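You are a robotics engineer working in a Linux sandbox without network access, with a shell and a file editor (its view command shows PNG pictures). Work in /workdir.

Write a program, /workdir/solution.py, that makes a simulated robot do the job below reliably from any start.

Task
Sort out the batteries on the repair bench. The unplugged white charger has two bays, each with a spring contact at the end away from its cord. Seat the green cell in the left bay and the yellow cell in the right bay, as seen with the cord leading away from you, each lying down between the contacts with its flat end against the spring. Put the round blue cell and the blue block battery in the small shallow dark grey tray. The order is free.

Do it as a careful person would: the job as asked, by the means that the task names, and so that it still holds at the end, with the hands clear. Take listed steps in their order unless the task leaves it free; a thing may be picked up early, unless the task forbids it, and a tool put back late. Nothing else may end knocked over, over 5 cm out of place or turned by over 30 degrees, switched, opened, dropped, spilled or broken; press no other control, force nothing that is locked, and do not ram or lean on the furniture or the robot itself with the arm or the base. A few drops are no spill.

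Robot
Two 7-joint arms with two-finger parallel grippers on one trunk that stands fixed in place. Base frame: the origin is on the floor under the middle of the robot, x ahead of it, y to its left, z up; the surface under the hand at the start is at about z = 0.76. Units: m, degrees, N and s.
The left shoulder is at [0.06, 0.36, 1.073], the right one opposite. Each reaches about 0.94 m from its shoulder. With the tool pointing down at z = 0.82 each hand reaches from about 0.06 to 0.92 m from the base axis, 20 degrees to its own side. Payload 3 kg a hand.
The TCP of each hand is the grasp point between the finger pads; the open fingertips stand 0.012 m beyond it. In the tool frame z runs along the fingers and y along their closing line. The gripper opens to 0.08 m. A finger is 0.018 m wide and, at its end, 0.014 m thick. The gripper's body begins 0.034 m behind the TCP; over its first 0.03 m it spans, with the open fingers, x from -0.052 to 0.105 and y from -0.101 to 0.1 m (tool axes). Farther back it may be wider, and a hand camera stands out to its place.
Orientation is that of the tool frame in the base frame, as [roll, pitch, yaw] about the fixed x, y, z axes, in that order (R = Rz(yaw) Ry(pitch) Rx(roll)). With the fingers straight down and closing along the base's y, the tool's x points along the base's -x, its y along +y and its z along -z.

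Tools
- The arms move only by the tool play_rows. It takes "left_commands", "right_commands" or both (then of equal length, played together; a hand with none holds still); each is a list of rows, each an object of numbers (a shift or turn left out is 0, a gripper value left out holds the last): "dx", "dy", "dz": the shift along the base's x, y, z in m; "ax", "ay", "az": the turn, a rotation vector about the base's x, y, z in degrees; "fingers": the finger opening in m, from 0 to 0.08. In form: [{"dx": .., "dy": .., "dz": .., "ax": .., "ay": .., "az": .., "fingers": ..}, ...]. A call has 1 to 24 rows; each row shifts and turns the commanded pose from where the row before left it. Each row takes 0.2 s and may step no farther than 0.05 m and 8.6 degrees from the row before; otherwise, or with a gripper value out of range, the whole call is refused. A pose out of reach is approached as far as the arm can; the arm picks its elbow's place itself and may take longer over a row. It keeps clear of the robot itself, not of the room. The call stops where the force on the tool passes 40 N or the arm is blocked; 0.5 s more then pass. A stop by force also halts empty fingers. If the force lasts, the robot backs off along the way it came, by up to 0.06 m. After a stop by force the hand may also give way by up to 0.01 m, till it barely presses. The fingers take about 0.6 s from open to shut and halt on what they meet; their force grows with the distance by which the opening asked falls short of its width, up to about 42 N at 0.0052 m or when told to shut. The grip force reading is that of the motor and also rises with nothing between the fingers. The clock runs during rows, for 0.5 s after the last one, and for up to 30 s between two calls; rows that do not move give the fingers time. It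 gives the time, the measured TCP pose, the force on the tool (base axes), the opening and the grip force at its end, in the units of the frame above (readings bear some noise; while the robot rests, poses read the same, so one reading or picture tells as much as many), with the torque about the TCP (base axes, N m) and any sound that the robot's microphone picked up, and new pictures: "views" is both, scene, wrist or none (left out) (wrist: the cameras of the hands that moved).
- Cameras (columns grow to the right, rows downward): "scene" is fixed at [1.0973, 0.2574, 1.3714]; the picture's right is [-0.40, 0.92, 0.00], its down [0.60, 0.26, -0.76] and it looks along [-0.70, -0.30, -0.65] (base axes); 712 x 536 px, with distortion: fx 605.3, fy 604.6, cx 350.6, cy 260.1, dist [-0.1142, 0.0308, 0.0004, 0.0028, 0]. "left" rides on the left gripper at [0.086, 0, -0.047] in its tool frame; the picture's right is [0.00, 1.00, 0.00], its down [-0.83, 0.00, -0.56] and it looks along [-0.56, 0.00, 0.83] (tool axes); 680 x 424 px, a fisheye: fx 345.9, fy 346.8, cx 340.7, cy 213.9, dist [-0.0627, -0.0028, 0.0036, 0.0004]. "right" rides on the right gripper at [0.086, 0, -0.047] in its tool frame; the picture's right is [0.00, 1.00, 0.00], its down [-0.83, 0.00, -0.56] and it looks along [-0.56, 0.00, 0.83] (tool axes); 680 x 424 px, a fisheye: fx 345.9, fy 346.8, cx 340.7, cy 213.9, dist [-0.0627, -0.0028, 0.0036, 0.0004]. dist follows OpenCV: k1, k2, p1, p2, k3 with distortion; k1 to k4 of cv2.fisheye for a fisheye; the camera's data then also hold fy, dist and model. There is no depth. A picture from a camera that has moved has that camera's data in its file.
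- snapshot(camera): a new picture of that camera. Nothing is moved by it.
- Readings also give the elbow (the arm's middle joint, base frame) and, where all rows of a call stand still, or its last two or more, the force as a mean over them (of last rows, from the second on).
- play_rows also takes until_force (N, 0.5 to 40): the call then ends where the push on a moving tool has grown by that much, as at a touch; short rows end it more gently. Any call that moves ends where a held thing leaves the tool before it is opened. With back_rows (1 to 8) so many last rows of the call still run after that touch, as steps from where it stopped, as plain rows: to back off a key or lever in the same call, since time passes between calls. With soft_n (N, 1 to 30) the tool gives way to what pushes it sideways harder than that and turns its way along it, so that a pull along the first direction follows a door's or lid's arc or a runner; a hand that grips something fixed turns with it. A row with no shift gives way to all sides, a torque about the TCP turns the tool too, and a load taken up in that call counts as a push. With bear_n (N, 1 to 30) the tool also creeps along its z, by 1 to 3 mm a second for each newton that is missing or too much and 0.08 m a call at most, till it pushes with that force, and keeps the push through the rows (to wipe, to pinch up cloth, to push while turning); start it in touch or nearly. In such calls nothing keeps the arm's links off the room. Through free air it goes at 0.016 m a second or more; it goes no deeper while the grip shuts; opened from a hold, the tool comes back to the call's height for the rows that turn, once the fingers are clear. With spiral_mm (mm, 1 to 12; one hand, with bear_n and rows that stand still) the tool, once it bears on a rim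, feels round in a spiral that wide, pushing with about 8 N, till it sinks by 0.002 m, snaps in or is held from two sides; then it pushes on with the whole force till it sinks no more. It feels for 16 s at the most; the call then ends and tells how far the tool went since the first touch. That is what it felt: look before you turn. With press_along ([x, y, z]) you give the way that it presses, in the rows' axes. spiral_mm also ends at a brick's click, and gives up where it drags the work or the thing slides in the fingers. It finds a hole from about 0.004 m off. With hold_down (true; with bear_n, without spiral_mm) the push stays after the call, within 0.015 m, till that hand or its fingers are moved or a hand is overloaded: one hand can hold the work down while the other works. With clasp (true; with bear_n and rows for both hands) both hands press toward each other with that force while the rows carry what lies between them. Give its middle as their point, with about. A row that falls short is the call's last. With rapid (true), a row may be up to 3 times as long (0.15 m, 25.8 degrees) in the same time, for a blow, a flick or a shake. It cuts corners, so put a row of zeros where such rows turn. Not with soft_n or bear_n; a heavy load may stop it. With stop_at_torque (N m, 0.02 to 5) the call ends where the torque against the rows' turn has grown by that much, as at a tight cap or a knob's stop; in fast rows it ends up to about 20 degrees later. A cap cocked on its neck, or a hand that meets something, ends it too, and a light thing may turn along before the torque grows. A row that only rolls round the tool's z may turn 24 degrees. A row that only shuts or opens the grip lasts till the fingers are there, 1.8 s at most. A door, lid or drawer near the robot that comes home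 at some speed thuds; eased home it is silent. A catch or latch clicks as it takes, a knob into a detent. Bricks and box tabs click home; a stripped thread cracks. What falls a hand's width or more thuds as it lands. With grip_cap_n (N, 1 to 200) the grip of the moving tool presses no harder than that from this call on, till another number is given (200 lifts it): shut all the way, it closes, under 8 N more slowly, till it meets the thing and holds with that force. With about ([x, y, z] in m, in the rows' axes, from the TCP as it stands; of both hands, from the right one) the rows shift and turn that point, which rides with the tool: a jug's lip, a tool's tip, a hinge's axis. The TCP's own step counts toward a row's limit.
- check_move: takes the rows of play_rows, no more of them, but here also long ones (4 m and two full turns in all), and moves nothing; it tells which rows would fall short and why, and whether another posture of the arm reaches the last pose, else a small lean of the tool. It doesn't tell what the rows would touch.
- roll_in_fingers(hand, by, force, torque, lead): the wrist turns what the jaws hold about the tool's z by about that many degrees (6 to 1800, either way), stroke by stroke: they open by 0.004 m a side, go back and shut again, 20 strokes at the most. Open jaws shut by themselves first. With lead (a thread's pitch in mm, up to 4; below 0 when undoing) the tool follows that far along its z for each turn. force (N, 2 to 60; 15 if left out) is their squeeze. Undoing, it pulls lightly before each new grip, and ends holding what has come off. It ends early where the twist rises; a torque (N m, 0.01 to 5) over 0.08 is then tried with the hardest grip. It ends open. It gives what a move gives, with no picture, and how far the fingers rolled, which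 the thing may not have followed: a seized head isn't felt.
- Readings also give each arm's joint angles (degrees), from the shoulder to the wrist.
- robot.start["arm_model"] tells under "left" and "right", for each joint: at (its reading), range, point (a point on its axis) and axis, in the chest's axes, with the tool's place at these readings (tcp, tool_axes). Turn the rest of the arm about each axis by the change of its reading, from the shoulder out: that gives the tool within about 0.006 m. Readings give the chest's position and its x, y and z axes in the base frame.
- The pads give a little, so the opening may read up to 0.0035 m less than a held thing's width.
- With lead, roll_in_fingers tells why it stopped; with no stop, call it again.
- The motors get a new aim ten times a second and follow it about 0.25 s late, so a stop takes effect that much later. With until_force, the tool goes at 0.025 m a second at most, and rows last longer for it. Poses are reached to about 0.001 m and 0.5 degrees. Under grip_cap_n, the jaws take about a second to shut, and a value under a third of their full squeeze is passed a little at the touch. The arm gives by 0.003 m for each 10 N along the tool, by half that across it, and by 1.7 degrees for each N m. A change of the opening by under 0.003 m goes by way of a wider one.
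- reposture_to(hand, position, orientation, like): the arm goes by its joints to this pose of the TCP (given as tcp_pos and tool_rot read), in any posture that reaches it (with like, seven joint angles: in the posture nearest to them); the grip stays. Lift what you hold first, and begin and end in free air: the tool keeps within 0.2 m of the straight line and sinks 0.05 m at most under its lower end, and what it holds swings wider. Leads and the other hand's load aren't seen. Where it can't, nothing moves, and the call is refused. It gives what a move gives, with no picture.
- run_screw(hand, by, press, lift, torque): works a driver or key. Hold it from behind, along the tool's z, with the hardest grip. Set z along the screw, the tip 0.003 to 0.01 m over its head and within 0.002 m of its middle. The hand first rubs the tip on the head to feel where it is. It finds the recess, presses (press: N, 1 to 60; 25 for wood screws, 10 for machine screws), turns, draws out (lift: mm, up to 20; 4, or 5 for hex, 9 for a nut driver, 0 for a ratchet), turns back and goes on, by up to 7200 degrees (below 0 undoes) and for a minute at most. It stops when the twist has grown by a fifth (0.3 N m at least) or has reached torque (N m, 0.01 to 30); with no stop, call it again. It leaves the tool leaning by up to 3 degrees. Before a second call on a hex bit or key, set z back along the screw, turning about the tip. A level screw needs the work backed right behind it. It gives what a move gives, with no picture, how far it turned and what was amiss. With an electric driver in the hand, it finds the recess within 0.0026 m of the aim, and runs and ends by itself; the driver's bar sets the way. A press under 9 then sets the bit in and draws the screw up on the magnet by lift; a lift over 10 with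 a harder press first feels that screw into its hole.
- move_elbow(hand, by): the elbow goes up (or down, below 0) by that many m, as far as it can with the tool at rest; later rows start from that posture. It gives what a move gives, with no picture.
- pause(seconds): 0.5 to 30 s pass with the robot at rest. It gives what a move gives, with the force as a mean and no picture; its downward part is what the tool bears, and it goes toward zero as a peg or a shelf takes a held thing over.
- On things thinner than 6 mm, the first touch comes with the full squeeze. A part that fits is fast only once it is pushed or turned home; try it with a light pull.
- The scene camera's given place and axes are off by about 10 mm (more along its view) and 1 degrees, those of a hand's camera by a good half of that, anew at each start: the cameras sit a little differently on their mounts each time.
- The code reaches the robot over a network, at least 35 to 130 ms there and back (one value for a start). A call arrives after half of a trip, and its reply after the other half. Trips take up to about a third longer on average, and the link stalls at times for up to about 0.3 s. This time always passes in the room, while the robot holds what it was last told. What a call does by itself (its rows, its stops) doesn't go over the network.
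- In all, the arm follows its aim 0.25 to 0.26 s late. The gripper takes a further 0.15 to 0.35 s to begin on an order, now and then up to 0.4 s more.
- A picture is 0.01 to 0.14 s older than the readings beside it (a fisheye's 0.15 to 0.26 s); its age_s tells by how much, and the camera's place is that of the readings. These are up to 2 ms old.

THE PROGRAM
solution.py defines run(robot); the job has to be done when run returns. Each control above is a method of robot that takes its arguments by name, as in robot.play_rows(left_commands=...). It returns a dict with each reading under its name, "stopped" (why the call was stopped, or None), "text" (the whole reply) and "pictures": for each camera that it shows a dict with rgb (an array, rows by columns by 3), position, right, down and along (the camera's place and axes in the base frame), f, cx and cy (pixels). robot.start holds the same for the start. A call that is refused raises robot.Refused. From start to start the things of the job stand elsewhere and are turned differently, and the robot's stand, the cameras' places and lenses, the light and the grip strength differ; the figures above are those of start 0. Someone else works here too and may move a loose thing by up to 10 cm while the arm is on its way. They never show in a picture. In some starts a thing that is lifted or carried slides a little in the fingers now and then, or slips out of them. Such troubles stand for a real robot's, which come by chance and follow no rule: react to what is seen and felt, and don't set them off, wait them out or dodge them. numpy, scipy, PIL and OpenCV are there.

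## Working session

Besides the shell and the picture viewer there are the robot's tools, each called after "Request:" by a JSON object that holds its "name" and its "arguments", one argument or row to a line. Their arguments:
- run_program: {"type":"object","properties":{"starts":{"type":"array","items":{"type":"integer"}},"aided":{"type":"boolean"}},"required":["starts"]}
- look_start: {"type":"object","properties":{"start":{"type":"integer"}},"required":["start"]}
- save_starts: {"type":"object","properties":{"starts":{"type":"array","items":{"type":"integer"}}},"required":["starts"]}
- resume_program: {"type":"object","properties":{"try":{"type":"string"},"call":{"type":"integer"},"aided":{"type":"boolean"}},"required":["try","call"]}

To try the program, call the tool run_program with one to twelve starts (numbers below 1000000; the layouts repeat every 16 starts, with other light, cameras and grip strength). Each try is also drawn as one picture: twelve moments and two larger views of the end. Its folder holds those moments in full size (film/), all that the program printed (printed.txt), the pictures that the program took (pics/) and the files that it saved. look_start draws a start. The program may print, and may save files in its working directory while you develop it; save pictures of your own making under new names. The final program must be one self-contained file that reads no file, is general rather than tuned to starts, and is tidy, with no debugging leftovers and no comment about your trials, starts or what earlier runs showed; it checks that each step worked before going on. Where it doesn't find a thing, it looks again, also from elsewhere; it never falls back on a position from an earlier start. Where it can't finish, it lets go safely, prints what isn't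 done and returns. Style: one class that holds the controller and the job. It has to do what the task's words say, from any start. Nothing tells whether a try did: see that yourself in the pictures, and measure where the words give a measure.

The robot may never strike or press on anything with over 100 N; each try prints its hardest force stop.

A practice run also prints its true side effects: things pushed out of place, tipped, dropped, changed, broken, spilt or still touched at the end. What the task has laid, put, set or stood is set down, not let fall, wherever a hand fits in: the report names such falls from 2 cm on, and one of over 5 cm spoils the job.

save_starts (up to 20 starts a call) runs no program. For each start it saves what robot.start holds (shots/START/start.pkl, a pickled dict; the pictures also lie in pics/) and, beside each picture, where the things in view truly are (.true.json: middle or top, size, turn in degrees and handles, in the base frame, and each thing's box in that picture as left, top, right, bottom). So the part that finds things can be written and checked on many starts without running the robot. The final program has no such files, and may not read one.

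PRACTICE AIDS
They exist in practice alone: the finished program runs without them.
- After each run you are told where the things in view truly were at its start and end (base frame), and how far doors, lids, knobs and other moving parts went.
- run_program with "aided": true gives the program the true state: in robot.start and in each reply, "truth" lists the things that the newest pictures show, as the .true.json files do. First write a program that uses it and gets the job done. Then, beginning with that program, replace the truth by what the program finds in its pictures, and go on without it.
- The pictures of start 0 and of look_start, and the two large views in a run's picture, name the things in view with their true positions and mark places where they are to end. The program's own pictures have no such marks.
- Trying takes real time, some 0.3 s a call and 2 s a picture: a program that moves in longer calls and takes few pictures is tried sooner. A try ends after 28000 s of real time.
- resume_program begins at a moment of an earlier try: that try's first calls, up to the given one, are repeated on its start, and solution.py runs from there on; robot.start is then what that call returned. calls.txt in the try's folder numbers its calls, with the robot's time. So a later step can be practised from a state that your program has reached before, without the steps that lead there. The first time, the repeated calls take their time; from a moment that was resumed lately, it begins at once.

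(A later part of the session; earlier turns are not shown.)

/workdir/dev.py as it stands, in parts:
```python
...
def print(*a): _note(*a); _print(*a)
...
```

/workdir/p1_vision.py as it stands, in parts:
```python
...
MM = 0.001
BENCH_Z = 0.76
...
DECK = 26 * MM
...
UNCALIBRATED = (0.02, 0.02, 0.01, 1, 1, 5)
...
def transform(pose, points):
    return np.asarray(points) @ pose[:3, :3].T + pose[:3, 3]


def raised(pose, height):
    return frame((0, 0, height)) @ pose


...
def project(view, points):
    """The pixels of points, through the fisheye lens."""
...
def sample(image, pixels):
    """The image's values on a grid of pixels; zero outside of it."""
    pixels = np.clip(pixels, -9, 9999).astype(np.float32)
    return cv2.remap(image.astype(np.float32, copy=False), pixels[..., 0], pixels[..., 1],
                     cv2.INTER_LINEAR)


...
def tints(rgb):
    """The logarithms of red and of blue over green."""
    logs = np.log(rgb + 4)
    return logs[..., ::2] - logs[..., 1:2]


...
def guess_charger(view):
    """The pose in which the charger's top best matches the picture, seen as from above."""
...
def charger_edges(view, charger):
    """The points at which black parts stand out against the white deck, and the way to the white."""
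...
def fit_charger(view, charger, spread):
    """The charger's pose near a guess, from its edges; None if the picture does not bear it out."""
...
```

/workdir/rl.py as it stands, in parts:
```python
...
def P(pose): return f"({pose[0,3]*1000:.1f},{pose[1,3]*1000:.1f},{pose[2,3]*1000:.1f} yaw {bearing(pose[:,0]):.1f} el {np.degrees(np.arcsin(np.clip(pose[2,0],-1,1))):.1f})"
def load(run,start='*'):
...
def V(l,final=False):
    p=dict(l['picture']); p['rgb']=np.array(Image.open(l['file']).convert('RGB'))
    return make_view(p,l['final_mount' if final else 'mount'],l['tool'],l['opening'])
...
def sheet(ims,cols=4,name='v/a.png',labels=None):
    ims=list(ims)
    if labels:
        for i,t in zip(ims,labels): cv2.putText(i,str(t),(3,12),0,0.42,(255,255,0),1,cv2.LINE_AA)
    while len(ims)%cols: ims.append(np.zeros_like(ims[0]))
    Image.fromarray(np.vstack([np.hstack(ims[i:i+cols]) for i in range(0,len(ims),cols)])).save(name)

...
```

```bash
cd /workdir && sed -n 340,650p p2_job.py
```

```text
            track(self.carried, [view], solids, spread, self.tool[:3, :3], reach)
            for spread, reach in ((HELD_FAST, 8), (SLID, 40))]
        if max(fast, slid) < 0.55:
            raise RuntimeError("it does not lie squarely in the fingers")
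        if fast + margin > slid:
            thing = kept
        if thing.name in BAY_Y:
            thing = oriented(thing, view, solids)
        self.held = moved_to(thing, inv(self.tool) @ thing.pose)

    def survey(self):
        """Yields pictures of the bench from one place after another."""
        for stations in SURVEY_STATIONS:
            for hand in sorted(SIDE, key=lambda hand: hand != self.hand):
                for x, y, yaw, distance in stations:
                    self.use(hand)
                    self.aim_at(np.array([x, y * SIDE[hand], BENCH_Z]), -yaw * SIDE[hand], distance)
                    yield self.look()

    def find_charger(self):
        for view in self.survey():
            pose = fit_charger(view, guess_charger(view), UNCALIBRATED)
            if pose is not None:
                self.charger = levelled(pose, BENCH_Z + DECK)
                return
        raise RuntimeError("the charger is not to be seen")

    def calibrate(self):
        """Finds how the camera sits on the hand from several pictures of the charger."""
        views, poses = [], []
        for x, y, yaw, distance in CALIBRATION_STATIONS:
            side = SIDE[self.hand]
            self.aim_at(transform(self.charger, (x, y * side, 0)), -yaw * side, distance)
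            view = self.take_view()
            pose = fit_charger(view, guess_charger(view), UNCALIBRATED)
            if pose is not None:
                views.append(view)
                poses.append(pose)
        self.charger = None
        if len(views) < len(CALIBRATION_STATIONS) - 1:
            raise RuntimeError("the charger is not where it was")
        mount, charger, error = fit_mount(views, poses)
        if error > 0.6:
            raise RuntimeError("the pictures of the charger disagree")
        self.mounts[self.hand], self.charger = mount, charger

    def choose_hand(self, thing):
        """The hand for which neither a thing nor its goal is far, and the present one if in doubt."""
        goal = self.things.get(TRAY, thing).pose
        if thing.name in BAY_Y:
            goal = in_bay(self.charger, thing.name, 0, 0, 0)

        def strain(hand):
            return max(span(hand, thing.pose[:3, 3]) + 0.03, span(hand, goal[:3, 3]), EASY_SPAN)

        return min(SIDE, key=lambda hand: (strain(hand), hand != self.hand))

    def inspect(self, guess):
        """Looks closely at a thing from both ends. Gives it, or None if it is not there."""
        name, place = guess.name, guess.pose[:3, 3]
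        self.use(self.choose_hand(guess))
        if self.mounts[self.hand] is None:
            self.calibrate()
        views = []
        stand_off, distance = (0, 0.11) if name == TRAY else (0.035, 0.075)
        ends = [end * guess.pose[:3, 0] for end in (1, -1)]
        for direction in sorted(ends, key=lambda end: end @ self.tool[:3, 0]):
            self.aim_at(place - stand_off * direction, bearing(direction), distance)
            views.append(self.look())
        seen = [rival for view in views for thing in view.things for rival in thing.rivals
                if rival.name == name]
        seen.sort(key=lambda thing: -thing.trust)
        solids = self.solids(name)
        thing = triangulate([guess, *seen[:3]], views, solids)
        if thing is None:
            return None
        thing.votes = 0.0
        for view in views if name in BAY_Y else ():
            thing = oriented(thing, view, solids)
        self.remember(thing)
        return thing

    def guesses(self, name):
        """Yields where a thing may be: as last seen, then as a search shows, the doubtful last."""
        doubtful = []
        for _ in chain(range(3), self.survey()):
            thing = self.things.pop(name, None)
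            if thing and thing.trust < PROMISING:
                doubtful.append(thing)
            elif thing:
                yield thing
        yield from sorted(doubtful, key=lambda thing: -thing.trust)[:4]

    def locate(self, name):
        for guess in self.guesses(name):
            thing = self.inspect(guess)
            if thing:
                return thing
        raise RuntimeError(f"the {name} is not to be seen")

    # -------- choosing a grasp and a route

    def route_options(self, thing, to_goal):
        """Yields the routes to a thing's goal, and then those to a stopover on the bench."""
        solids = self.solids(thing.name)
        if to_goal and thing.name in BAY_Y and thing.votes > 0.5:
            yield bay_routes(thing, self.charger)
        if to_goal and thing.name not in BAY_Y and TRAY in self.things:
            yield tray_routes(thing, self.things[TRAY].pose, solids)
        yield bench_routes(thing, np.eye(4) if self.charger is None else self.charger, solids, self.view)

    def tool_poses(self, route, grip, opening, solids, spare=0.0):
        """The tool's poses along a route, if they are in reach and leave the hand room."""
        poses = [pose @ inv(grip) for pose in route.poses]
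        points = hand_points(opening + RELEASE_GAP)
        rises = (rise_needed(transform(pose, points), solids, route.margin) for pose in poses)
        if all(in_reach(self.hand, pose, spare) for pose in poses) and max(rises) < 2 * MM:
            return poses
        return None

    def choose_grasp(self, thing):
        """The plainest grasp with which the thing can also be put where it is to go."""
        solids = self.solids(thing.name)
        options = grasps(self.hand, thing, solids)
        options.sort(key=lambda grasp: grasp.cost + norm(difference(self.tool, grasp.tool)[1]) / 900)

        def plans(routes):
            for grasp in options:
                grip = squeezed(inv(grasp.tool) @ thing.pose)
                ways = (self.tool_poses(route, grip, grasp.width, solids, 0.012) for route in routes)
                for poses in islice(filter(None, ways), 2):
                    yield grasp, poses

        for routes in self.route_options(thing, to_goal=True):
            for grasp, poses in islice(plans(routes), REACH_CHECKS):
                if self.arm_can_follow([*self.path(self.tool, grasp.tool), grasp.tool,
                                        *self.path(grasp.tool, poses[0]), *poses]):
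                    return grasp
        raise RuntimeError("the hand cannot get at it")

    def choose_route(self, to_goal):
        """The best route for the held thing as it lies in the fingers, and the tool's poses on it."""
        solids = self.solids(self.held.name)
        for routes in self.route_options(self.carried, to_goal):
            ways = ((route, self.tool_poses(route, self.held.pose, self.opening, solids))
                    for route in routes)
            for route, poses in islice((way for way in ways if way[1]), REACH_CHECKS):
                if self.arm_can_follow([*self.path(self.tool, poses[0]), *poses]):
                    return route, poses
        raise RuntimeError("there is no place to put it")

    # -------- handling

    def pick_up(self, thing):
        grasp = self.choose_grasp(thing)
        self.travel(raised(grasp.tool, 0.03))
        self.set_fingers(grasp.opening)
        self.descend(raised(grasp.tool, 0.03))
        view = self.look()
        score, now = track(thing, [view], self.solids(thing.name), ON_A_PLANE)
        shift, turn = difference(thing.pose, now.pose)
        if score < 0.6 or norm(shift) > 4 * MM or norm(turn) > 6:
            raise RuntimeError("it is no longer where it was")
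        tool = now.pose @ inv(thing.pose) @ grasp.tool
        self.move(raised(tool, 0.028), exactly=True)
        self.descend(tool)
        for force in (GENTLE_GRIP, FULL_GRIP):
            self.set_fingers(0, grip_cap_n=force)
        if abs(self.opening - grasp.width) > 4.5 * MM:
            self.set_fingers(grasp.opening)
            raise RuntimeError("the fingers did not get hold of it")
        self.held = moved_to(now, squeezed(inv(self.tool) @ now.pose))
        self.things.pop(thing.name, None)
        self.inserted.discard(thing.name)
        self.pressed_home.discard(thing.name)
        self.move(raised(self.tool, 0.035))
        self.look()

    def deliver(self, to_goal):
        """Carries the held thing to its goal or else to a stopover, and puts it there."""
        route, poses = self.choose_route(to_goal)
        for _ in range(4):
            self.travel(poses[0])
            if route.goal not in self.look().confirmed:
                self.forget(route.goal)
                raise RuntimeError(f"the {route.goal} is no longer where it was")
            route, poses = self.choose_route(to_goal)
            if is_above(self.tool, poses[0]):
                self.descend(raised(poses[0], 0.012))
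                return self.insert(poses) if route.goal == CHARGER else self.set_down(poses[0])
        raise RuntimeError("its place keeps changing")

    def forget(self, name):
        self.things.pop(name, None)
        if name == CHARGER:
            self.charger = None

    def release(self):
        self.remember(self.carried)
        self.held = None
        self.set_fingers(self.opening + RELEASE_GAP)
        self.move(raised(self.tool, 0.01), raised(self.tool, 0.035))

    def set_down(self, tool):
        if not self.feel(raised(tool, -6 * MM), force=3, step=1.5 * MM):
            raise RuntimeError("nothing is under it")
        if self.tool[2, 3] > tool[2, 3] + 5 * MM:
            raise RuntimeError("it met something on the way down")
        self.release()

    def insert(self, poses):
        """Sets the button against the contact, swings the flat end down the spring, and lets go."""
        name = self.held.name
        self.move(raised(poses[0], 0.011), exactly=True)
        self.feel(*poses, force=10, step=1.5 * MM, turn=2.2)
        self.look(margin=0.2)
        if not self.is_between_contacts(self.carried, 7 * MM):
            raise RuntimeError("it did not go between the contacts")
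        self.inserted.add(name)
        self.release()
        self.press_home(name)

    def press_home(self, name):
        """Presses a cell down with the shut fingertips, and checks by touch that it is down."""
        top = in_bay(self.charger, name, 0, 2 * CELL_RADIUS, 0)
        yaw = 180 if self.tool[:3, 0] @ top[:3, 0] > 0 else 0
        edge, _, length = FINGER[0, 1]
        homes = [top @ frame(turn=(0, -lean, 0)) @ pointing((edge * np.sign(lean), 0, length), yaw)
                 for lean in sorted(range(-35, 36, 5), key=abs)]
        home = next((pose for pose in homes if in_reach(self.hand, pose, 0.012)), homes[-1])
        self.set_fingers(0)
        self.travel(home)
        self.move(raised(home, 0.014), exactly=True)
        self.feel(raised(home, -8 * MM), force=12, step=1.5 * MM)
        if abs(self.tool[2, 3] - home[2, 3]) > 2 * MM:
            raise RuntimeError("it did not go down into its bay")
        self.pressed_home.add(name)

    def let_go_safely(self):
        """Frees the hand after a setback, setting down whatever it holds."""
        try:
            if self.held:
                self.move(self.aloft(self.tool))
                poses = self.choose_route(to_goal=False)[1]
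                self.travel(poses[0])
        except self.setbacks as setback:
            print(f"While making room: {setback}.")
        try:
            if self.held:
                self.feel(raised(self.tool, BENCH_Z - self.tool[2, 3]), force=3, step=2 * MM)
                self.release()
            self.move(self.aloft(self.tool))
        except self.setbacks as setback:
            print(f"While letting go: {setback}.")

    # -------- the job

    def is_between_contacts(self, cell, within):
        """Whether a cell lies along its bay, so near to the bay's floor."""
        offset = inv(in_bay(self.charger, cell.name, 0, CELL_RADIUS, 0)) @ cell.pose
        return abs(offset[0, 0]) > 0.99 and (abs(offset[:3, 3]) < (3 * MM, 3 * MM, within)).all()

    def is_in_place(self, thing):
        if thing.name in BAY_Y:
            return thing.name in self.pressed_home and self.is_between_contacts(thing, 9 * MM)
        if TRAY not in self.things:
            raise RuntimeError("the tray is no longer where it was")
        corners = transform(inv(self.things[TRAY].pose), corners_of(thing))
        return ((abs(corners[:, :2]) < TRAY_INSIDE + 2.5 * MM).all() and tilt_of(thing.pose) < 8
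                and corners[:, 2].min() < TRAY_FLOOR_Z + 4 * MM)

    def settle(self, name):
        """Works on one battery until it is seen in its place.

        Tells whether it is there, and whether it already was at the first look.
        """
        for attempt in range(ATTEMPTS):
            try:
                if self.charger is None:
                    self.find_charger()
                tray = self.things.get(TRAY)
                if name not in BAY_Y and (not tray or tray.trust < WELL_TRUSTED):
                    self.locate(TRAY)
                thing = self.locate(name)
                if self.is_in_place(thing):
                    return True, attempt == 0
                if name in self.inserted and self.is_between_contacts(thing, 9 * MM):
                    self.press_home(name)
                else:
                    self.pick_up(thing)
                    self.deliver(to_goal=True)
            except self.setbacks as setback:
                print(f"The {name}: {setback}.")
                self.let_go_safely()
        return False, False

    def do_job(self):
        self.hand = "left"
        self.use("right")
        for _ in range(ROUNDS):
            results = {name: self.settle(name) for name in ORDER}
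            if all(untouched for _, untouched in results.values()):
                break
        self.park()
        undone = [name for name, (done, _) in results.items() if not done]
        print(f"Not done: {', '.join(undone)}." if undone else "All four batteries are in place.")


def run(robot):
    BatterySorter(robot).do_job()
```

```bash
cd /workdir && cat dev.py drop.py rl.py bm.py ed.py; ls runs
```

```text
# ======== development recorder (never part of the final file)
import pickle as _pk, time as _time, traceback as _tb, copy as _copy
_LOG = []
def _p(pose):
    return f"({pose[0,3]*1000:.1f},{pose[1,3]*1000:.1f},{pose[2,3]*1000:.1f} yaw {bearing(pose[:,0]):.1f} el {np.degrees(np.arcsin(np.clip(pose[2,0],-1,1))):.1f})"
def _wrap(name, after=None, before=None):
    inner = getattr(BatterySorter, name)
    def outer(self, *a, **k):
        if before: before(self, *a, **k)
        r = inner(self, *a, **k)
        if after: after(self, r, *a, **k)
        return r
    setattr(BatterySorter, name, outer)
_TXT = []
_print = print
def _note(*a): _TXT.append(' '.join(map(str, a)))
def print(*a): _note(*a); _print(*a)
def _say(self, *a): _note(f"  [{self.readings['time']:.0f}s v{len(_LOG)-1} c{self.robot.n} {self.hand[0]}]", *a)
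def _view(self, v):
    _LOG.append(dict(picture={k: x for k, x in v.picture.items() if k != 'rgb'}, hand=self.hand, tool=self.tool, opening=self.opening,
                     mount=self.mounts[self.hand], charger=self.charger, things=_copy.deepcopy(self.things), held=_copy.deepcopy(self.held),
                     truth=self.robot.truth, where=[f.name for f in _tb.extract_stack() if f.name in vars(BatterySorter)], call=self.robot.n))
_wrap('take_view', _view)
_wrap('calibrate', lambda s, r: _say(s, 'mount', np.round(s.mounts[s.hand][:3,3]*1000,1), np.round(difference(np.eye(4), s.mounts[s.hand])[1],2), 'charger', _p(s.charger)))
_wrap('inspect', lambda s, r, g: _say(s, 'inspect', g.name, r and _p(r.pose) + ' %.2f votes %.1f' % (r.trust, r.votes) or 'FAILED' + _p(g.pose), 'q', *np.round(s.readings[s.hand + '_joint angles'][:3]).astype(int)))
_wrap('choose_grasp', lambda s, r, t: _say(s, 'grasp cost', round(r.cost,2), 'open', round(r.opening,3), 'grip', _p(inv(r.tool) @ t.pose)))
_wrap('measure_grip', lambda s, r, v, m: _say(s, '  held', s._b, '->', _p(s.held.pose), 'ag %.2f' % agreement(v, s.carried, {}), 'votes %.2f' % s.held.votes * (s.held.name in BAY_Y)), lambda s, v, m: setattr(s, '_b', _p(s.held.pose)))
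_wrap('choose_route', lambda s, r, *a, **k: r[0].goal == BENCH and _say(s, '  route', r[0].goal, _p(r[0].poses[-1])))
_wrap('release', None, lambda s: _say(s, 'release', _p(s.carried.pose), 'F', s.readings[s.hand + '_ft_force'], s.held.name in BAY_Y and s.charger is not None and _p(inv(s.charger) @ s.carried.pose) or ''))
_wrap('feel', lambda s, r, *a, **k: k['force'] in (10, 12) and _say(s, '  feel', k['force'], r, 'left', np.round((s.tool - a[-1])[:3,3]*1000,1), s.readings[s.hand + '_ft_force']))
_wrap('press_home', lambda s, r, n: _say(s, 'pressed tip z', round(transform(s.tool, FINGER_POINTS[FINGER_POINTS[:,1]==0])[:,2].min()*1000,1), 'F', s.readings[s.hand + '_ft_force']))
class _Robot:
    def __init__(s, r): s.r = r; s.start = r.start; s.Refused = r.Refused; s.truth = None; s.n = 0; s.t = {}
    def __getattr__(s, name):
        def call(**k):
            t = _time.time(); o = getattr(s.r, name)(**k); s.n += 1; s.t[name] = s.t.get(name, 0) + _time.time() - t
            if name == 'snapshot': s.truth = o.get('truth')
            if name == 'check_move' and 'every row' not in o['text']: _note('   check:', o['text'][:200].replace('\n', ' '))
            if name == 'play_rows':
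                ex = [k for k in o if k not in s.start and 'mean force' not in k and 'joints allow' not in k and 'so far' not in k]
                if ex and not o['stopped']: _note('   c', s.n, 'EXTRA', {k: o[k] for k in ex})
                if o['stopped'] and 'as much as was asked' not in o['stopped']: _note('   c', s.n, 'STOP', o['stopped'])
            return o
        return call
_run = run
def run(robot):
    r = _Robot(robot); t = _time.time()
    try: _run(r)
    finally:
        _pk.dump(_LOG, open('log.pkl', 'wb'))
        open('log.txt', 'w').write('\n'.join(_TXT) + '\n')
        print('views', len(_LOG), 'calls', r.n, 'real', round(_time.time() - t), {k: round(v) for k, v in r.t.items()})


# ======== development only: drops things on purpose to exercise the recovery
_deliver = BatterySorter.deliver
_dropped = {}
def _faulty(self, to_goal):
    name = self.held.name
    route, poses = self.choose_route(to_goal)
    if route.goal != BENCH and _dropped.get(name, 0) < 1:
        _dropped[name] = _dropped.get(name, 0) + 1
        rng = np.random.default_rng(int(self.robot.start['left_tcp_pos'][0] * 1e4) + len(_LOG))
        self.travel(frame((rng.uniform(-.03, .01), rng.uniform(-.025, .025), 0)) @ poses[0])
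        _say(self, 'DROP', name, _p(self.carried.pose))
        self.readings = self.robot.play_rows(**{f"{self.hand}_commands": [{"fingers": self.opening + .008}]})
        self.set_fingers(0)
    return _deliver(self, to_goal)
BatterySorter.deliver = _faulty
"""offline helpers: load recorded views"""
import pickle, glob, os, sys
from PIL import Image
from sol import *
import sol
def P(pose): return f"({pose[0,3]*1000:.1f},{pose[1,3]*1000:.1f},{pose[2,3]*1000:.1f} yaw {bearing(pose[:,0]):.1f} el {np.degrees(np.arcsin(np.clip(pose[2,0],-1,1))):.1f})"
def load(run,start='*'):
    d=glob.glob(f'/workdir/runs/{int(run):03d}_start{start}')[0]
    L=pickle.load(open(d+'/log.pkl','rb'))
    fs=sorted((f for f in glob.glob(d+'/pics/*.png') if not os.path.basename(f).startswith('000_')),key=lambda f:int(os.path.basename(f).split('_')[0]))
    assert len(fs)==len(L),(len(fs),len(L))
    for l,f in zip(L,fs): l['file']=f
    for h in SIDE:
        m=[l['mount'] for l in L if l['hand']==h and l['mount'] is not None]
        for l in L:
            if l['hand']==h: l['final_mount']=m[-1] if m else None
    return L
def V(l,final=False):
    p=dict(l['picture']); p['rgb']=np.array(Image.open(l['file']).convert('RGB'))
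    return make_view(p,l['final_mount' if final else 'mount'],l['tool'],l['opening'])
def truths(l):
    """true things in this view (names by colour)"""
    out=[]
    for t in l['truth'] or []:
        if t['name']=='rechargeable cell': out.append(('cell',frame(t['centre'],(0,0,t['yaw']+90)),t))
        if t['name']=='block battery': out.append((BLOCK,frame(t['centre'],(0,0,t['yaw'])),t))
        if t['name']=='cell tray' and 'centre' in t: out.append((TRAY,frame(t['centre'],(0,0,t['yaw'])),t))
    return out
def crop(view,things=(),blobs=(),centre=None,half=70,out=340,mask=None,gain=1.0,marks=()):
    if centre is None: centre=project(view,things[0].pose[:3,3])
    s=out/(2*half); x0,y0=centre[0]-half,centre[1]-half
    M=np.array([[s,0,-x0*s],[0,s,-y0*s]])
    rgb=np.clip(view.rgb*gain,0,255).astype(np.uint8)
    if mask is not None: rgb=rgb.copy(); rgb[mask]=rgb[mask]//2+np.array([127,0,127],np.uint8)
    im=cv2.warpAffine(rgb,M,(out,out),flags=cv2.INTER_CUBIC)
    f=lambda p:np.round(((np.asarray(p)-(x0,y0))*s)*16).astype(np.int32)
    for c in cv2.findContours(view.clear.astype(np.uint8),cv2.RETR_LIST,cv2.CHAIN_APPROX_NONE)[0]: cv2.polylines(im,[f(c[:,0])],True,(0,255,255),1,cv2.LINE_AA,4)
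    for t in things:
        rim=rim_of(view,corners_of(t),200)
        cv2.polylines(im,[f(project(view,rim))],True,(255,0,0),1,cv2.LINE_AA,4)
    for b in blobs:
        if b is None: continue
        for p in project(view,view.pose[:3,3]+np.c_[b.edge,np.ones(len(b.edge))]@b.axes.T): cv2.circle(im,tuple(map(int,f(p))),14,(255,255,255),-1,cv2.LINE_AA,4)
    for p in marks: cv2.circle(im,tuple(map(int,f(p))),14,(255,0,255),-1,cv2.LINE_AA,4)
    return im
def sheet(ims,cols=4,name='v/a.png',labels=None):
    ims=list(ims)
    if labels:
        for i,t in zip(ims,labels): cv2.putText(i,str(t),(3,12),0,0.42,(255,255,0),1,cv2.LINE_AA)
    while len(ims)%cols: ims.append(np.zeros_like(ims[0]))
    Image.fromarray(np.vstack([np.hstack(ims[i:i+cols]) for i in range(0,len(ims),cols)])).save(name)

np.set_printoptions(legacy='1.25',suppress=True,linewidth=200)
"""benchmark data: inspection pairs and in-hand views with truth"""
from rl import *
import functools
def runs():
    for d in sorted(glob.glob('/workdir/runs/*')):
        n,s=os.path.basename(d).split('_start')
        if int(n)>=8 and s.isdigit() and os.path.exists(d+'/log.pkl'):
            try: L=load(n,s)
            except AssertionError: continue
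            if any(l['truth'] for l in L): yield f'{int(n)}/{s}',L
def named(l):
    """truth by name; cells are told apart by what follows them in the list / by order"""
    out={}; T=l['truth'] or []
    cells=[t for t in T if t['name']=='rechargeable cell']
    for k,p,t in truths(l):
        if k!='cell': out[k]=t
    return out,cells
def true_thing(l,name,near):
    kind='cell' if name in CELLS else name
    c=[x for x in truths(l) if x[0]==kind]
    if not c: return None
    x=min(c,key=lambda x:norm(x[1][:3,3]-near))
    return x[1] if norm(x[1][:2,3]-near[:2])<0.02 else None
def solids_of(l,but):
    s={n:solid_of(t) for n,t in l['things'].items() if n!=but}
    if l['charger'] is not None: s[CHARGER]=(l['charger'],CHARGER_BOXES)
    return s
def fresh(t):
    n=make_thing(t.name,min(SIZES[t.name],key=lambda s:norm(s-t.size)),t.pose); n.trust=t.trust; return n
def fix(L):
    for l in L:
        l['things']={n:fresh(t) for n,t in l['things'].items()}
        if l['held']: l['held']=fresh(l['held'])
    return L
def pairs():
    for tag,L in runs():
        fix(L); i=0
        while i<len(L)-1:
            a,b=L[i],L[i+1]
            if a['where'][-2:]==['inspect','look'] and b['where'][-2:]==['inspect','look']:
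                aim=[(l['tool'][:3,3]+l['tool'][:3,2]*0.075) for l in (a,b)]
                mid=np.mean(aim,0)
                cand=[t for t in a['things'].values() if (t.name==TRAY)==(a['tool'][2,3]-BENCH_Z>0.112 and abs(mid[2]-0.801)<0.002)]
                if cand:
                    g=min(cand,key=lambda t:norm(t.pose[:2,3]-mid[:2]))
                    if norm(g.pose[:2,3]-mid[:2])<0.02:
                        T=true_thing(b,g.name,g.pose[:3,3]); T0=true_thing(a,g.name,g.pose[:3,3])
                        if T is not None and T0 is not None and norm(T[:3,3]-T0[:3,3])>0.0015: T=None
                        yield f'{tag} v{i}',g,(a,b),T
                i+=2
            else: i+=1
def helds():
    for tag,L in runs():
        fix(L)
        for i,l in enumerate(L):
            if l['held']:
                t=moved_to(l['held'],l['tool']@l['held'].pose)
                T=true_thing(l,t.name,t.pose[:3,3])
                if T is not None: yield f'{tag} v{i}',t,l,T
def err(t,T):
    """along, across, up, yaw, elevation"""
    d=t.pose[:3,3]-T[:3,3]
    if t.name==BLOCK and t.size[2]>0.04: d[2]+=0.0015
    yaw=wrapped(2*(bearing(t.pose[:,0])-bearing(T[:,0])))/2
    return np.r_[d@T[:3,:3]*1000,yaw,np.degrees(np.arcsin(t.pose[2,0]))]
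def edit(path, *pairs):
    s=open(path).read()
    for a,b in zip(pairs[::2],pairs[1::2]):
        if isinstance(a,tuple):
            i=s.index(a[0]); j=s.index(a[1],i+1); s=s[:i]+b+s[j:]
        else:
            assert s.count(a)==1,(s.count(a),a); s=s.replace(a,b)
    open(path,'w').write(s)
002_start0
003_start0
004_start0
005_start0
008_start0
009_start0
009_start1
010_start0
010_start5
011_start12
011_start2
011_start3
011_start8
012_start10
012_start14
012_start24
012_start4
013_start21
013_start6
013_start7
013_start9
```

```bash
cd /workdir && cut -c1-190 runs/013_start6/log.txt | head -40; echo; cut -c1-190 runs/013_start21/log.txt | head -30
cat > c1.py <<'E'
from rl import *
def over(view,pose,col=(255,0,0)):
    im=np.clip(view.rgb,0,255).astype(np.uint8).copy()
    if pose is not None:
        for p in charger_edges(view,pose)[1]: cv2.circle(im,tuple(map(int,np.round(p*16))),12,col,-1,cv2.LINE_AA,4)
    return im
if __name__=='__main__':
    ims=[];lab=[]
    for run,s in ((13,6),(13,21)):
        L=load(run,s)
        idx=[i for i,l in enumerate(L) if 'calibrate' in l['where'] and l['hand']=='right'][:5]
        for i in idx:
            v=V(L[i]); g=guess_charger(v); p=fit_charger(v,g,UNCALIBRATED)
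            print(s,i,P(g),p is not None and P(p), P(L[i]['charger']))
            ims.append(cv2.resize(over(v,g if p is None else p,(255,0,0) if p is None else (0,255,0)),None,fx=.75,fy=.75,interpolation=cv2.INTER_AREA)); lab.append(f'{s} v{i}')
    sheet(ims,3,labels=lab)
E
python c1.py
```

```text
The blue cell: the charger is not where it was.
The blue cell: the charger is not where it was.
The blue cell: the charger is not where it was.
The blue cell: the charger is not where it was.
The blue cell: the charger is not where it was.
The blue cell: the charger is not where it was.
  [208s v41 c140 l] mount [0.5 1.8 7.7] [-0.11 -0.14 -0.2 ] charger (707.5,-49.6,786.0 yaw 0.1 el 0.0)
  [220s v43 c147 l] inspect block battery (770.8,171.1,782.5 yaw 21.2 el 0.0) 0.93 votes 0.0 q 15 42 4
  [220s v43 c148 l] grasp cost 0.47 open 0.037 grip (0.0,0.0,10.5 yaw 180.0 el 0.0)
  [236s v45 c160 l]   held (-0.1,0.0,10.6 yaw -180.0 el 0.1) -> (-1.0,0.9,11.4 yaw -180.0 el -0.4) ag 0.96 
  [241s v45 c162 l] DROP block battery (549.8,22.0,847.9 yaw 3.7 el -0.0)
The block battery: it slipped out of the fingers.
  [258s v47 c174 l] inspect block battery (549.7,21.5,786.5 yaw 2.4 el 0.0) 0.96 votes 0.0 q -6 38 42
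  [269s v49 c181 l] inspect green cell (647.9,163.3,767.0 yaw 36.3 el 0.0) 0.98 votes 2.0 q 21 28 0
  [269s v49 c182 l] grasp cost 1.21 open 0.034 grip (-0.0,0.0,8.8 yaw -0.0 el 18.0)
  [291s v51 c195 l]   held (0.1,0.0,9.0 yaw 0.0 el 18.2) -> (0.3,-0.2,9.1 yaw 0.0 el 17.8) ag 0.97 votes 3.00
  [295s v51 c197 l] DROP green cell (684.3,-18.0,837.8 yaw -0.1 el -17.2)
The green cell: it slipped out of the fingers.
The green cell: the charger is not where it was.
  [372s v63 c244 l] inspect green cell (496.9,463.9,767.0 yaw 30.2 el 0.0) 0.99 votes 2.0 q -84 36 65
  [372s v63 c245 l] grasp cost 1.21 open 0.034 grip (-0.0,0.0,8.8 yaw -0.0 el 18.0)
  [390s v65 c259 l]   held (0.3,0.0,8.7 yaw -0.0 el 18.0) -> (0.7,-0.1,8.6 yaw -0.2 el 17.5) ag 0.96 votes 2.94
  [399s v66 c265 l]   held (0.7,-0.1,8.6 yaw -0.2 el 17.5) -> (0.9,-0.3,8.5 yaw 0.0 el 17.1) ag 0.96 votes 3.94
  [406s v66 c269 l]   feel 10 False left [-0.2  0.4  0.5] [1.1, -0.1, 0.9]
  [407s v67 c271 l]   held (0.9,-0.3,8.5 yaw 0.0 el 17.1) -> (0.2,-0.9,8.9 yaw 0.3 el 16.8) ag 0.78 votes 3.94
  [407s v67 c271 l] release (707.5,-23.7,796.9 yaw -0.2 el -0.0) F [1.3, 0.7, 0.3] (0.1,25.8,10.9 yaw -0.4 el -0.0)
  [419s v67 c279 l]   feel 12 True left [-0.3 -1.   8.3] [0.9, 1.4, 2.0]
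  [419s v67 c279 l] pressed tip z 800.2 F [0.9, 1.4, 2.0]
The green cell: the charger is not where it was.
The green cell: the charger is not where it was.
The green cell: the charger is not where it was.
The yellow cell: the charger is not where it was.
The yellow cell: the charger is not where it was.
The yellow cell: the charger is not where it was.
The yellow cell: the charger is not where it was.
The yellow cell: the charger is not where it was.
The yellow cell: the charger is not where it was.
Not done: blue cell, green cell, yellow cell.

  [31s v5 c20 l] mount [-6.4  1.7 -4.9] [0.11 0.08 0.44] charger (807.4,49.3,786.0 yaw -0.1 el 0.0)
  [42s v7 c27 l] inspect tray (573.8,215.3,766.0 yaw 8.1 el 0.0) 0.90 votes 0.0 q 2 17 14
The blue cell: the charger is not where it was.
The blue cell: the charger is not where it was.
The blue cell: the charger is not where it was.
The blue cell: the charger is not where it was.
The blue cell: the charger is not where it was.
The blue cell: the charger is not where it was.
  [257s v49 c170 l] inspect block battery (731.4,280.9,782.5 yaw 39.9 el 0.0) 0.96 votes 0.0 q -28 50 41
  [257s v49 c171 l] grasp cost 0.47 open 0.037 grip (0.0,0.0,10.5 yaw -0.0 el 0.0)
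  [274s v51 c185 l]   held (0.5,0.0,9.6 yaw -0.0 el -0.1) -> (0.4,0.7,10.6 yaw -0.3 el -0.1) ag 0.93 
  [277s v51 c187 l] DROP block battery (579.7,223.3,847.2 yaw 98.1 el 0.5)
The block battery: it slipped out of the fingers.
  [293s v53 c199 l] inspect block battery (578.3,222.8,777.0 yaw 97.7 el 0.0) 0.95 votes 0.0 q 7 20 11
  [305s v55 c206 l] inspect green cell (702.5,207.7,767.0 yaw -156.6 el 0.0) 1.00 votes 2.0 q -17 62 46
  [305s v55 c207 l] grasp cost 1.61 open 0.034 grip (-0.1,-0.0,9.8 yaw -0.0 el 26.0)
  [327s v57 c222 l]   held (-0.8,0.0,8.7 yaw -0.0 el 25.8) -> (-0.7,-0.4,8.8 yaw 0.5 el 26.0) ag 0.97 votes 2.00
  [336s v57 c225 l] DROP green cell (784.2,50.9,838.7 yaw 0.5 el -16.9)
The green cell: it slipped out of the fingers.
  [352s v59 c237 l] inspect green cell (802.8,61.5,797.6 yaw 117.7 el 10.9) 0.91 votes 0.0 q 7 57 26
The green cell: the hand cannot get at it.
  [363s v61 c244 l] inspect green cell (802.2,61.6,797.2 yaw 118.9 el 11.9) 0.88 votes 1.0 q -4 70 50
The green cell: the hand cannot get at it.
  [374s v63 c251 l] inspect green cell (802.1,61.6,797.5 yaw 118.8 el 12.2) 0.92 votes 1.0 q 1 60 34
The green cell: the hand cannot get at it.
  [384s v65 c258 l] inspect green cell (802.1,61.7,797.5 yaw 119.1 el 11.9) 0.92 votes 1.0 q -4 69 49
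The green cell: the hand cannot get at it.
  [394s v67 c265 l] inspect green cell (802.4,61.4,797.6 yaw 119.0 el 11.8) 0.91 votes 1.0 q 1 60 33
The green cell: the hand cannot get at it.
The yellow cell: the charger is not where it was.
6 1 (841.4,335.1,786.0 yaw -114.0 el 0.0) False (709.6,-49.4,786.0 yaw -0.6 el 0.0)
6 2 (695.6,-42.7,786.0 yaw -6.0 el 0.0) False (709.6,-49.4,786.0 yaw -0.6 el 0.0)
6 3 (695.6,-52.7,786.0 yaw -6.0 el 0.0) (705.3,-46.6,776.2 yaw -0.6 el 0.4) (709.6,-49.4,786.0 yaw -0.6 el 0.0)
6 4 (708.0,-55.0,786.0 yaw 0.0 el 0.0) (705.0,-51.7,776.5 yaw -0.5 el 0.8) (709.6,-49.4,786.0 yaw -0.6 el 0.0)
6 5 (422.3,-374.4,786.0 yaw 96.0 el 0.0) False (709.6,-49.4,786.0 yaw -0.6 el 0.0)
21 8 (805.6,52.3,786.0 yaw -6.0 el 0.0) (812.9,52.8,778.3 yaw -0.1 el -0.2) (807.4,49.3,786.0 yaw -0.1 el 0.0)
21 9 (958.5,471.6,786.0 yaw -120.0 el 0.0) False (807.4,49.3,786.0 yaw -0.1 el 0.0)
21 10 (793.1,47.3,786.0 yaw -6.0 el 0.0) False (807.4,49.3,786.0 yaw -0.1 el 0.0)
21 11 (805.6,44.8,786.0 yaw -6.0 el 0.0) (804.1,47.2,776.6 yaw -0.1 el -0.1) (807.4,49.3,786.0 yaw -0.1 el 0.0)
21 12 (803.0,47.5,786.0 yaw 0.0 el 0.0) (804.8,49.0,776.0 yaw -0.1 el -0.2) (807.4,49.3,786.0 yaw -0.1 el 0.0)
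```

View /workdir/v/a.png

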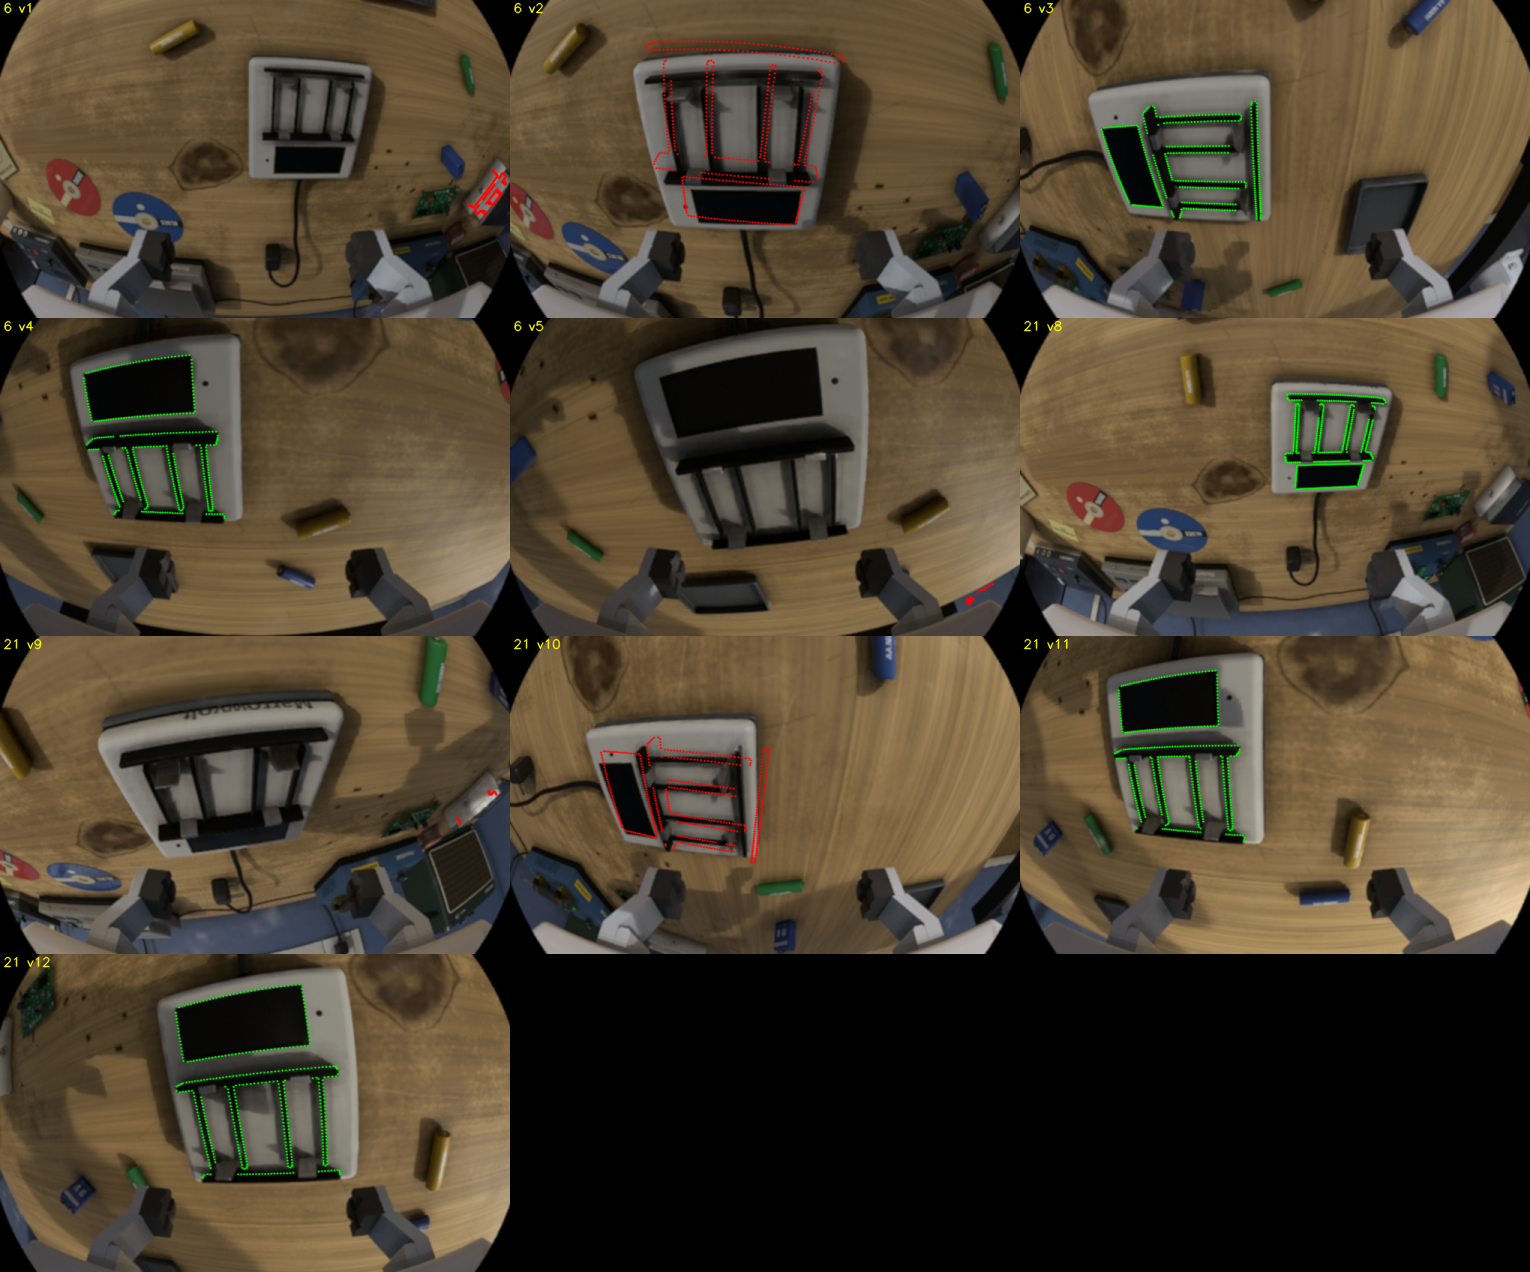

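```bash
cd /workdir && cat > c2.py <<'E'
from rl import *
ims=[];lab=[]
for run,s in ((13,6),(13,21)):
    L=load(run,s)
    idx=[i for i,l in enumerate(L) if 'calibrate' in l['where'] and l['hand']=='right'][:5]
    for i in idx:
        view=V(L[i]); step=2.5*MM
        x, y = np.meshgrid(np.arange(0.3, 1.1, step), np.arange(-0.6, 0.6, step))
        pixels = project(view, np.dstack([x, y, np.full_like(x, BENCH_Z + DECK)]))
        brightness = view.rgb[..., 1] / np.median(view.rgb[..., 1][view.clear])
        white = sample(np.minimum(brightness, 1) ** 2 * (view.masks["grey"] & view.clear), pixels)
        ims.append(np.dstack([(white*255).astype(np.uint8)]*3)); lab.append(f'{s} v{i}')
        ch=raised(L[i]['charger'],-0.01)
        pts=transform(ch,np.array([[0,0,0],[0,48,0],[0,-48,0],[0,25,0],[60,-45,0]])*MM)
        print(s,i,np.round(tints(sample(view.rgb,project(view,pts)[None])[0]),2).tolist())
sheet(ims,5,labels=lab)
E
python c2.py
```

```text
6 1 [[0.019999999552965164, -0.07000000029802322], [0.03999999910593033, -0.05000000074505806], [0.019999999552965164, -0.03999999910593033], [0.029999999329447746, -0.05000000074505806], [0.019999999552965164, -0.029999999329447746]]
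6 2 [[0.019999999552965164, -0.03999999910593033], [0.029999999329447746, -0.05000000074505806], [0.009999999776482582, -0.029999999329447746], [0.019999999552965164, -0.05000000074505806], [0.009999999776482582, -0.029999999329447746]]
6 3 [[0.029999999329447746, -0.05000000074505806], [0.029999999329447746, -0.05000000074505806], [0.019999999552965164, -0.03999999910593033], [0.03999999910593033, -0.07000000029802322], [0.009999999776482582, -0.03999999910593033]]
6 4 [[0.029999999329447746, -0.07999999821186066], [0.029999999329447746, -0.10000000149011612], [0.019999999552965164, -0.07000000029802322], [0.03999999910593033, -0.07999999821186066], [0.019999999552965164, -0.05999999865889549]]
6 5 [[0.03999999910593033, -0.07999999821186066], [0.03999999910593033, -0.07000000029802322], [0.029999999329447746, -0.07999999821186066], [0.03999999910593033, -0.07999999821186066], [0.019999999552965164, -0.07000000029802322]]
21 8 [[0.03999999910593033, -0.05999999865889549], [0.029999999329447746, -0.05000000074505806], [0.029999999329447746, -0.05999999865889549], [0.03999999910593033, -0.07000000029802322], [0.009999999776482582, -0.05999999865889549]]
21 9 [[0.03999999910593033, -0.07000000029802322], [0.009999999776482582, 0.029999999329447746], [0.019999999552965164, -0.05999999865889549], [0.0, 0.009999999776482582], [0.10999999940395355, -0.11999999731779099]]
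21 10 [[0.03999999910593033, -0.05999999865889549], [0.03999999910593033, -0.03999999910593033], [0.029999999329447746, -0.03999999910593033], [0.05000000074505806, -0.10999999940395355], [0.029999999329447746, -0.05000000074505806]]
21 11 [[0.03999999910593033, -0.09000000357627869], [0.03999999910593033, -0.09000000357627869], [0.029999999329447746, -0.09000000357627869], [0.05000000074505806, -0.10000000149011612], [0.03999999910593033, -0.05999999865889549]]
21 12 [[0.03999999910593033, -0.09000000357627869], [0.03999999910593033, -0.07000000029802322], [0.029999999329447746, -0.07999999821186066], [0.05000000074505806, -0.07999999821186066], [0.019999999552965164, -0.05999999865889549]]
```

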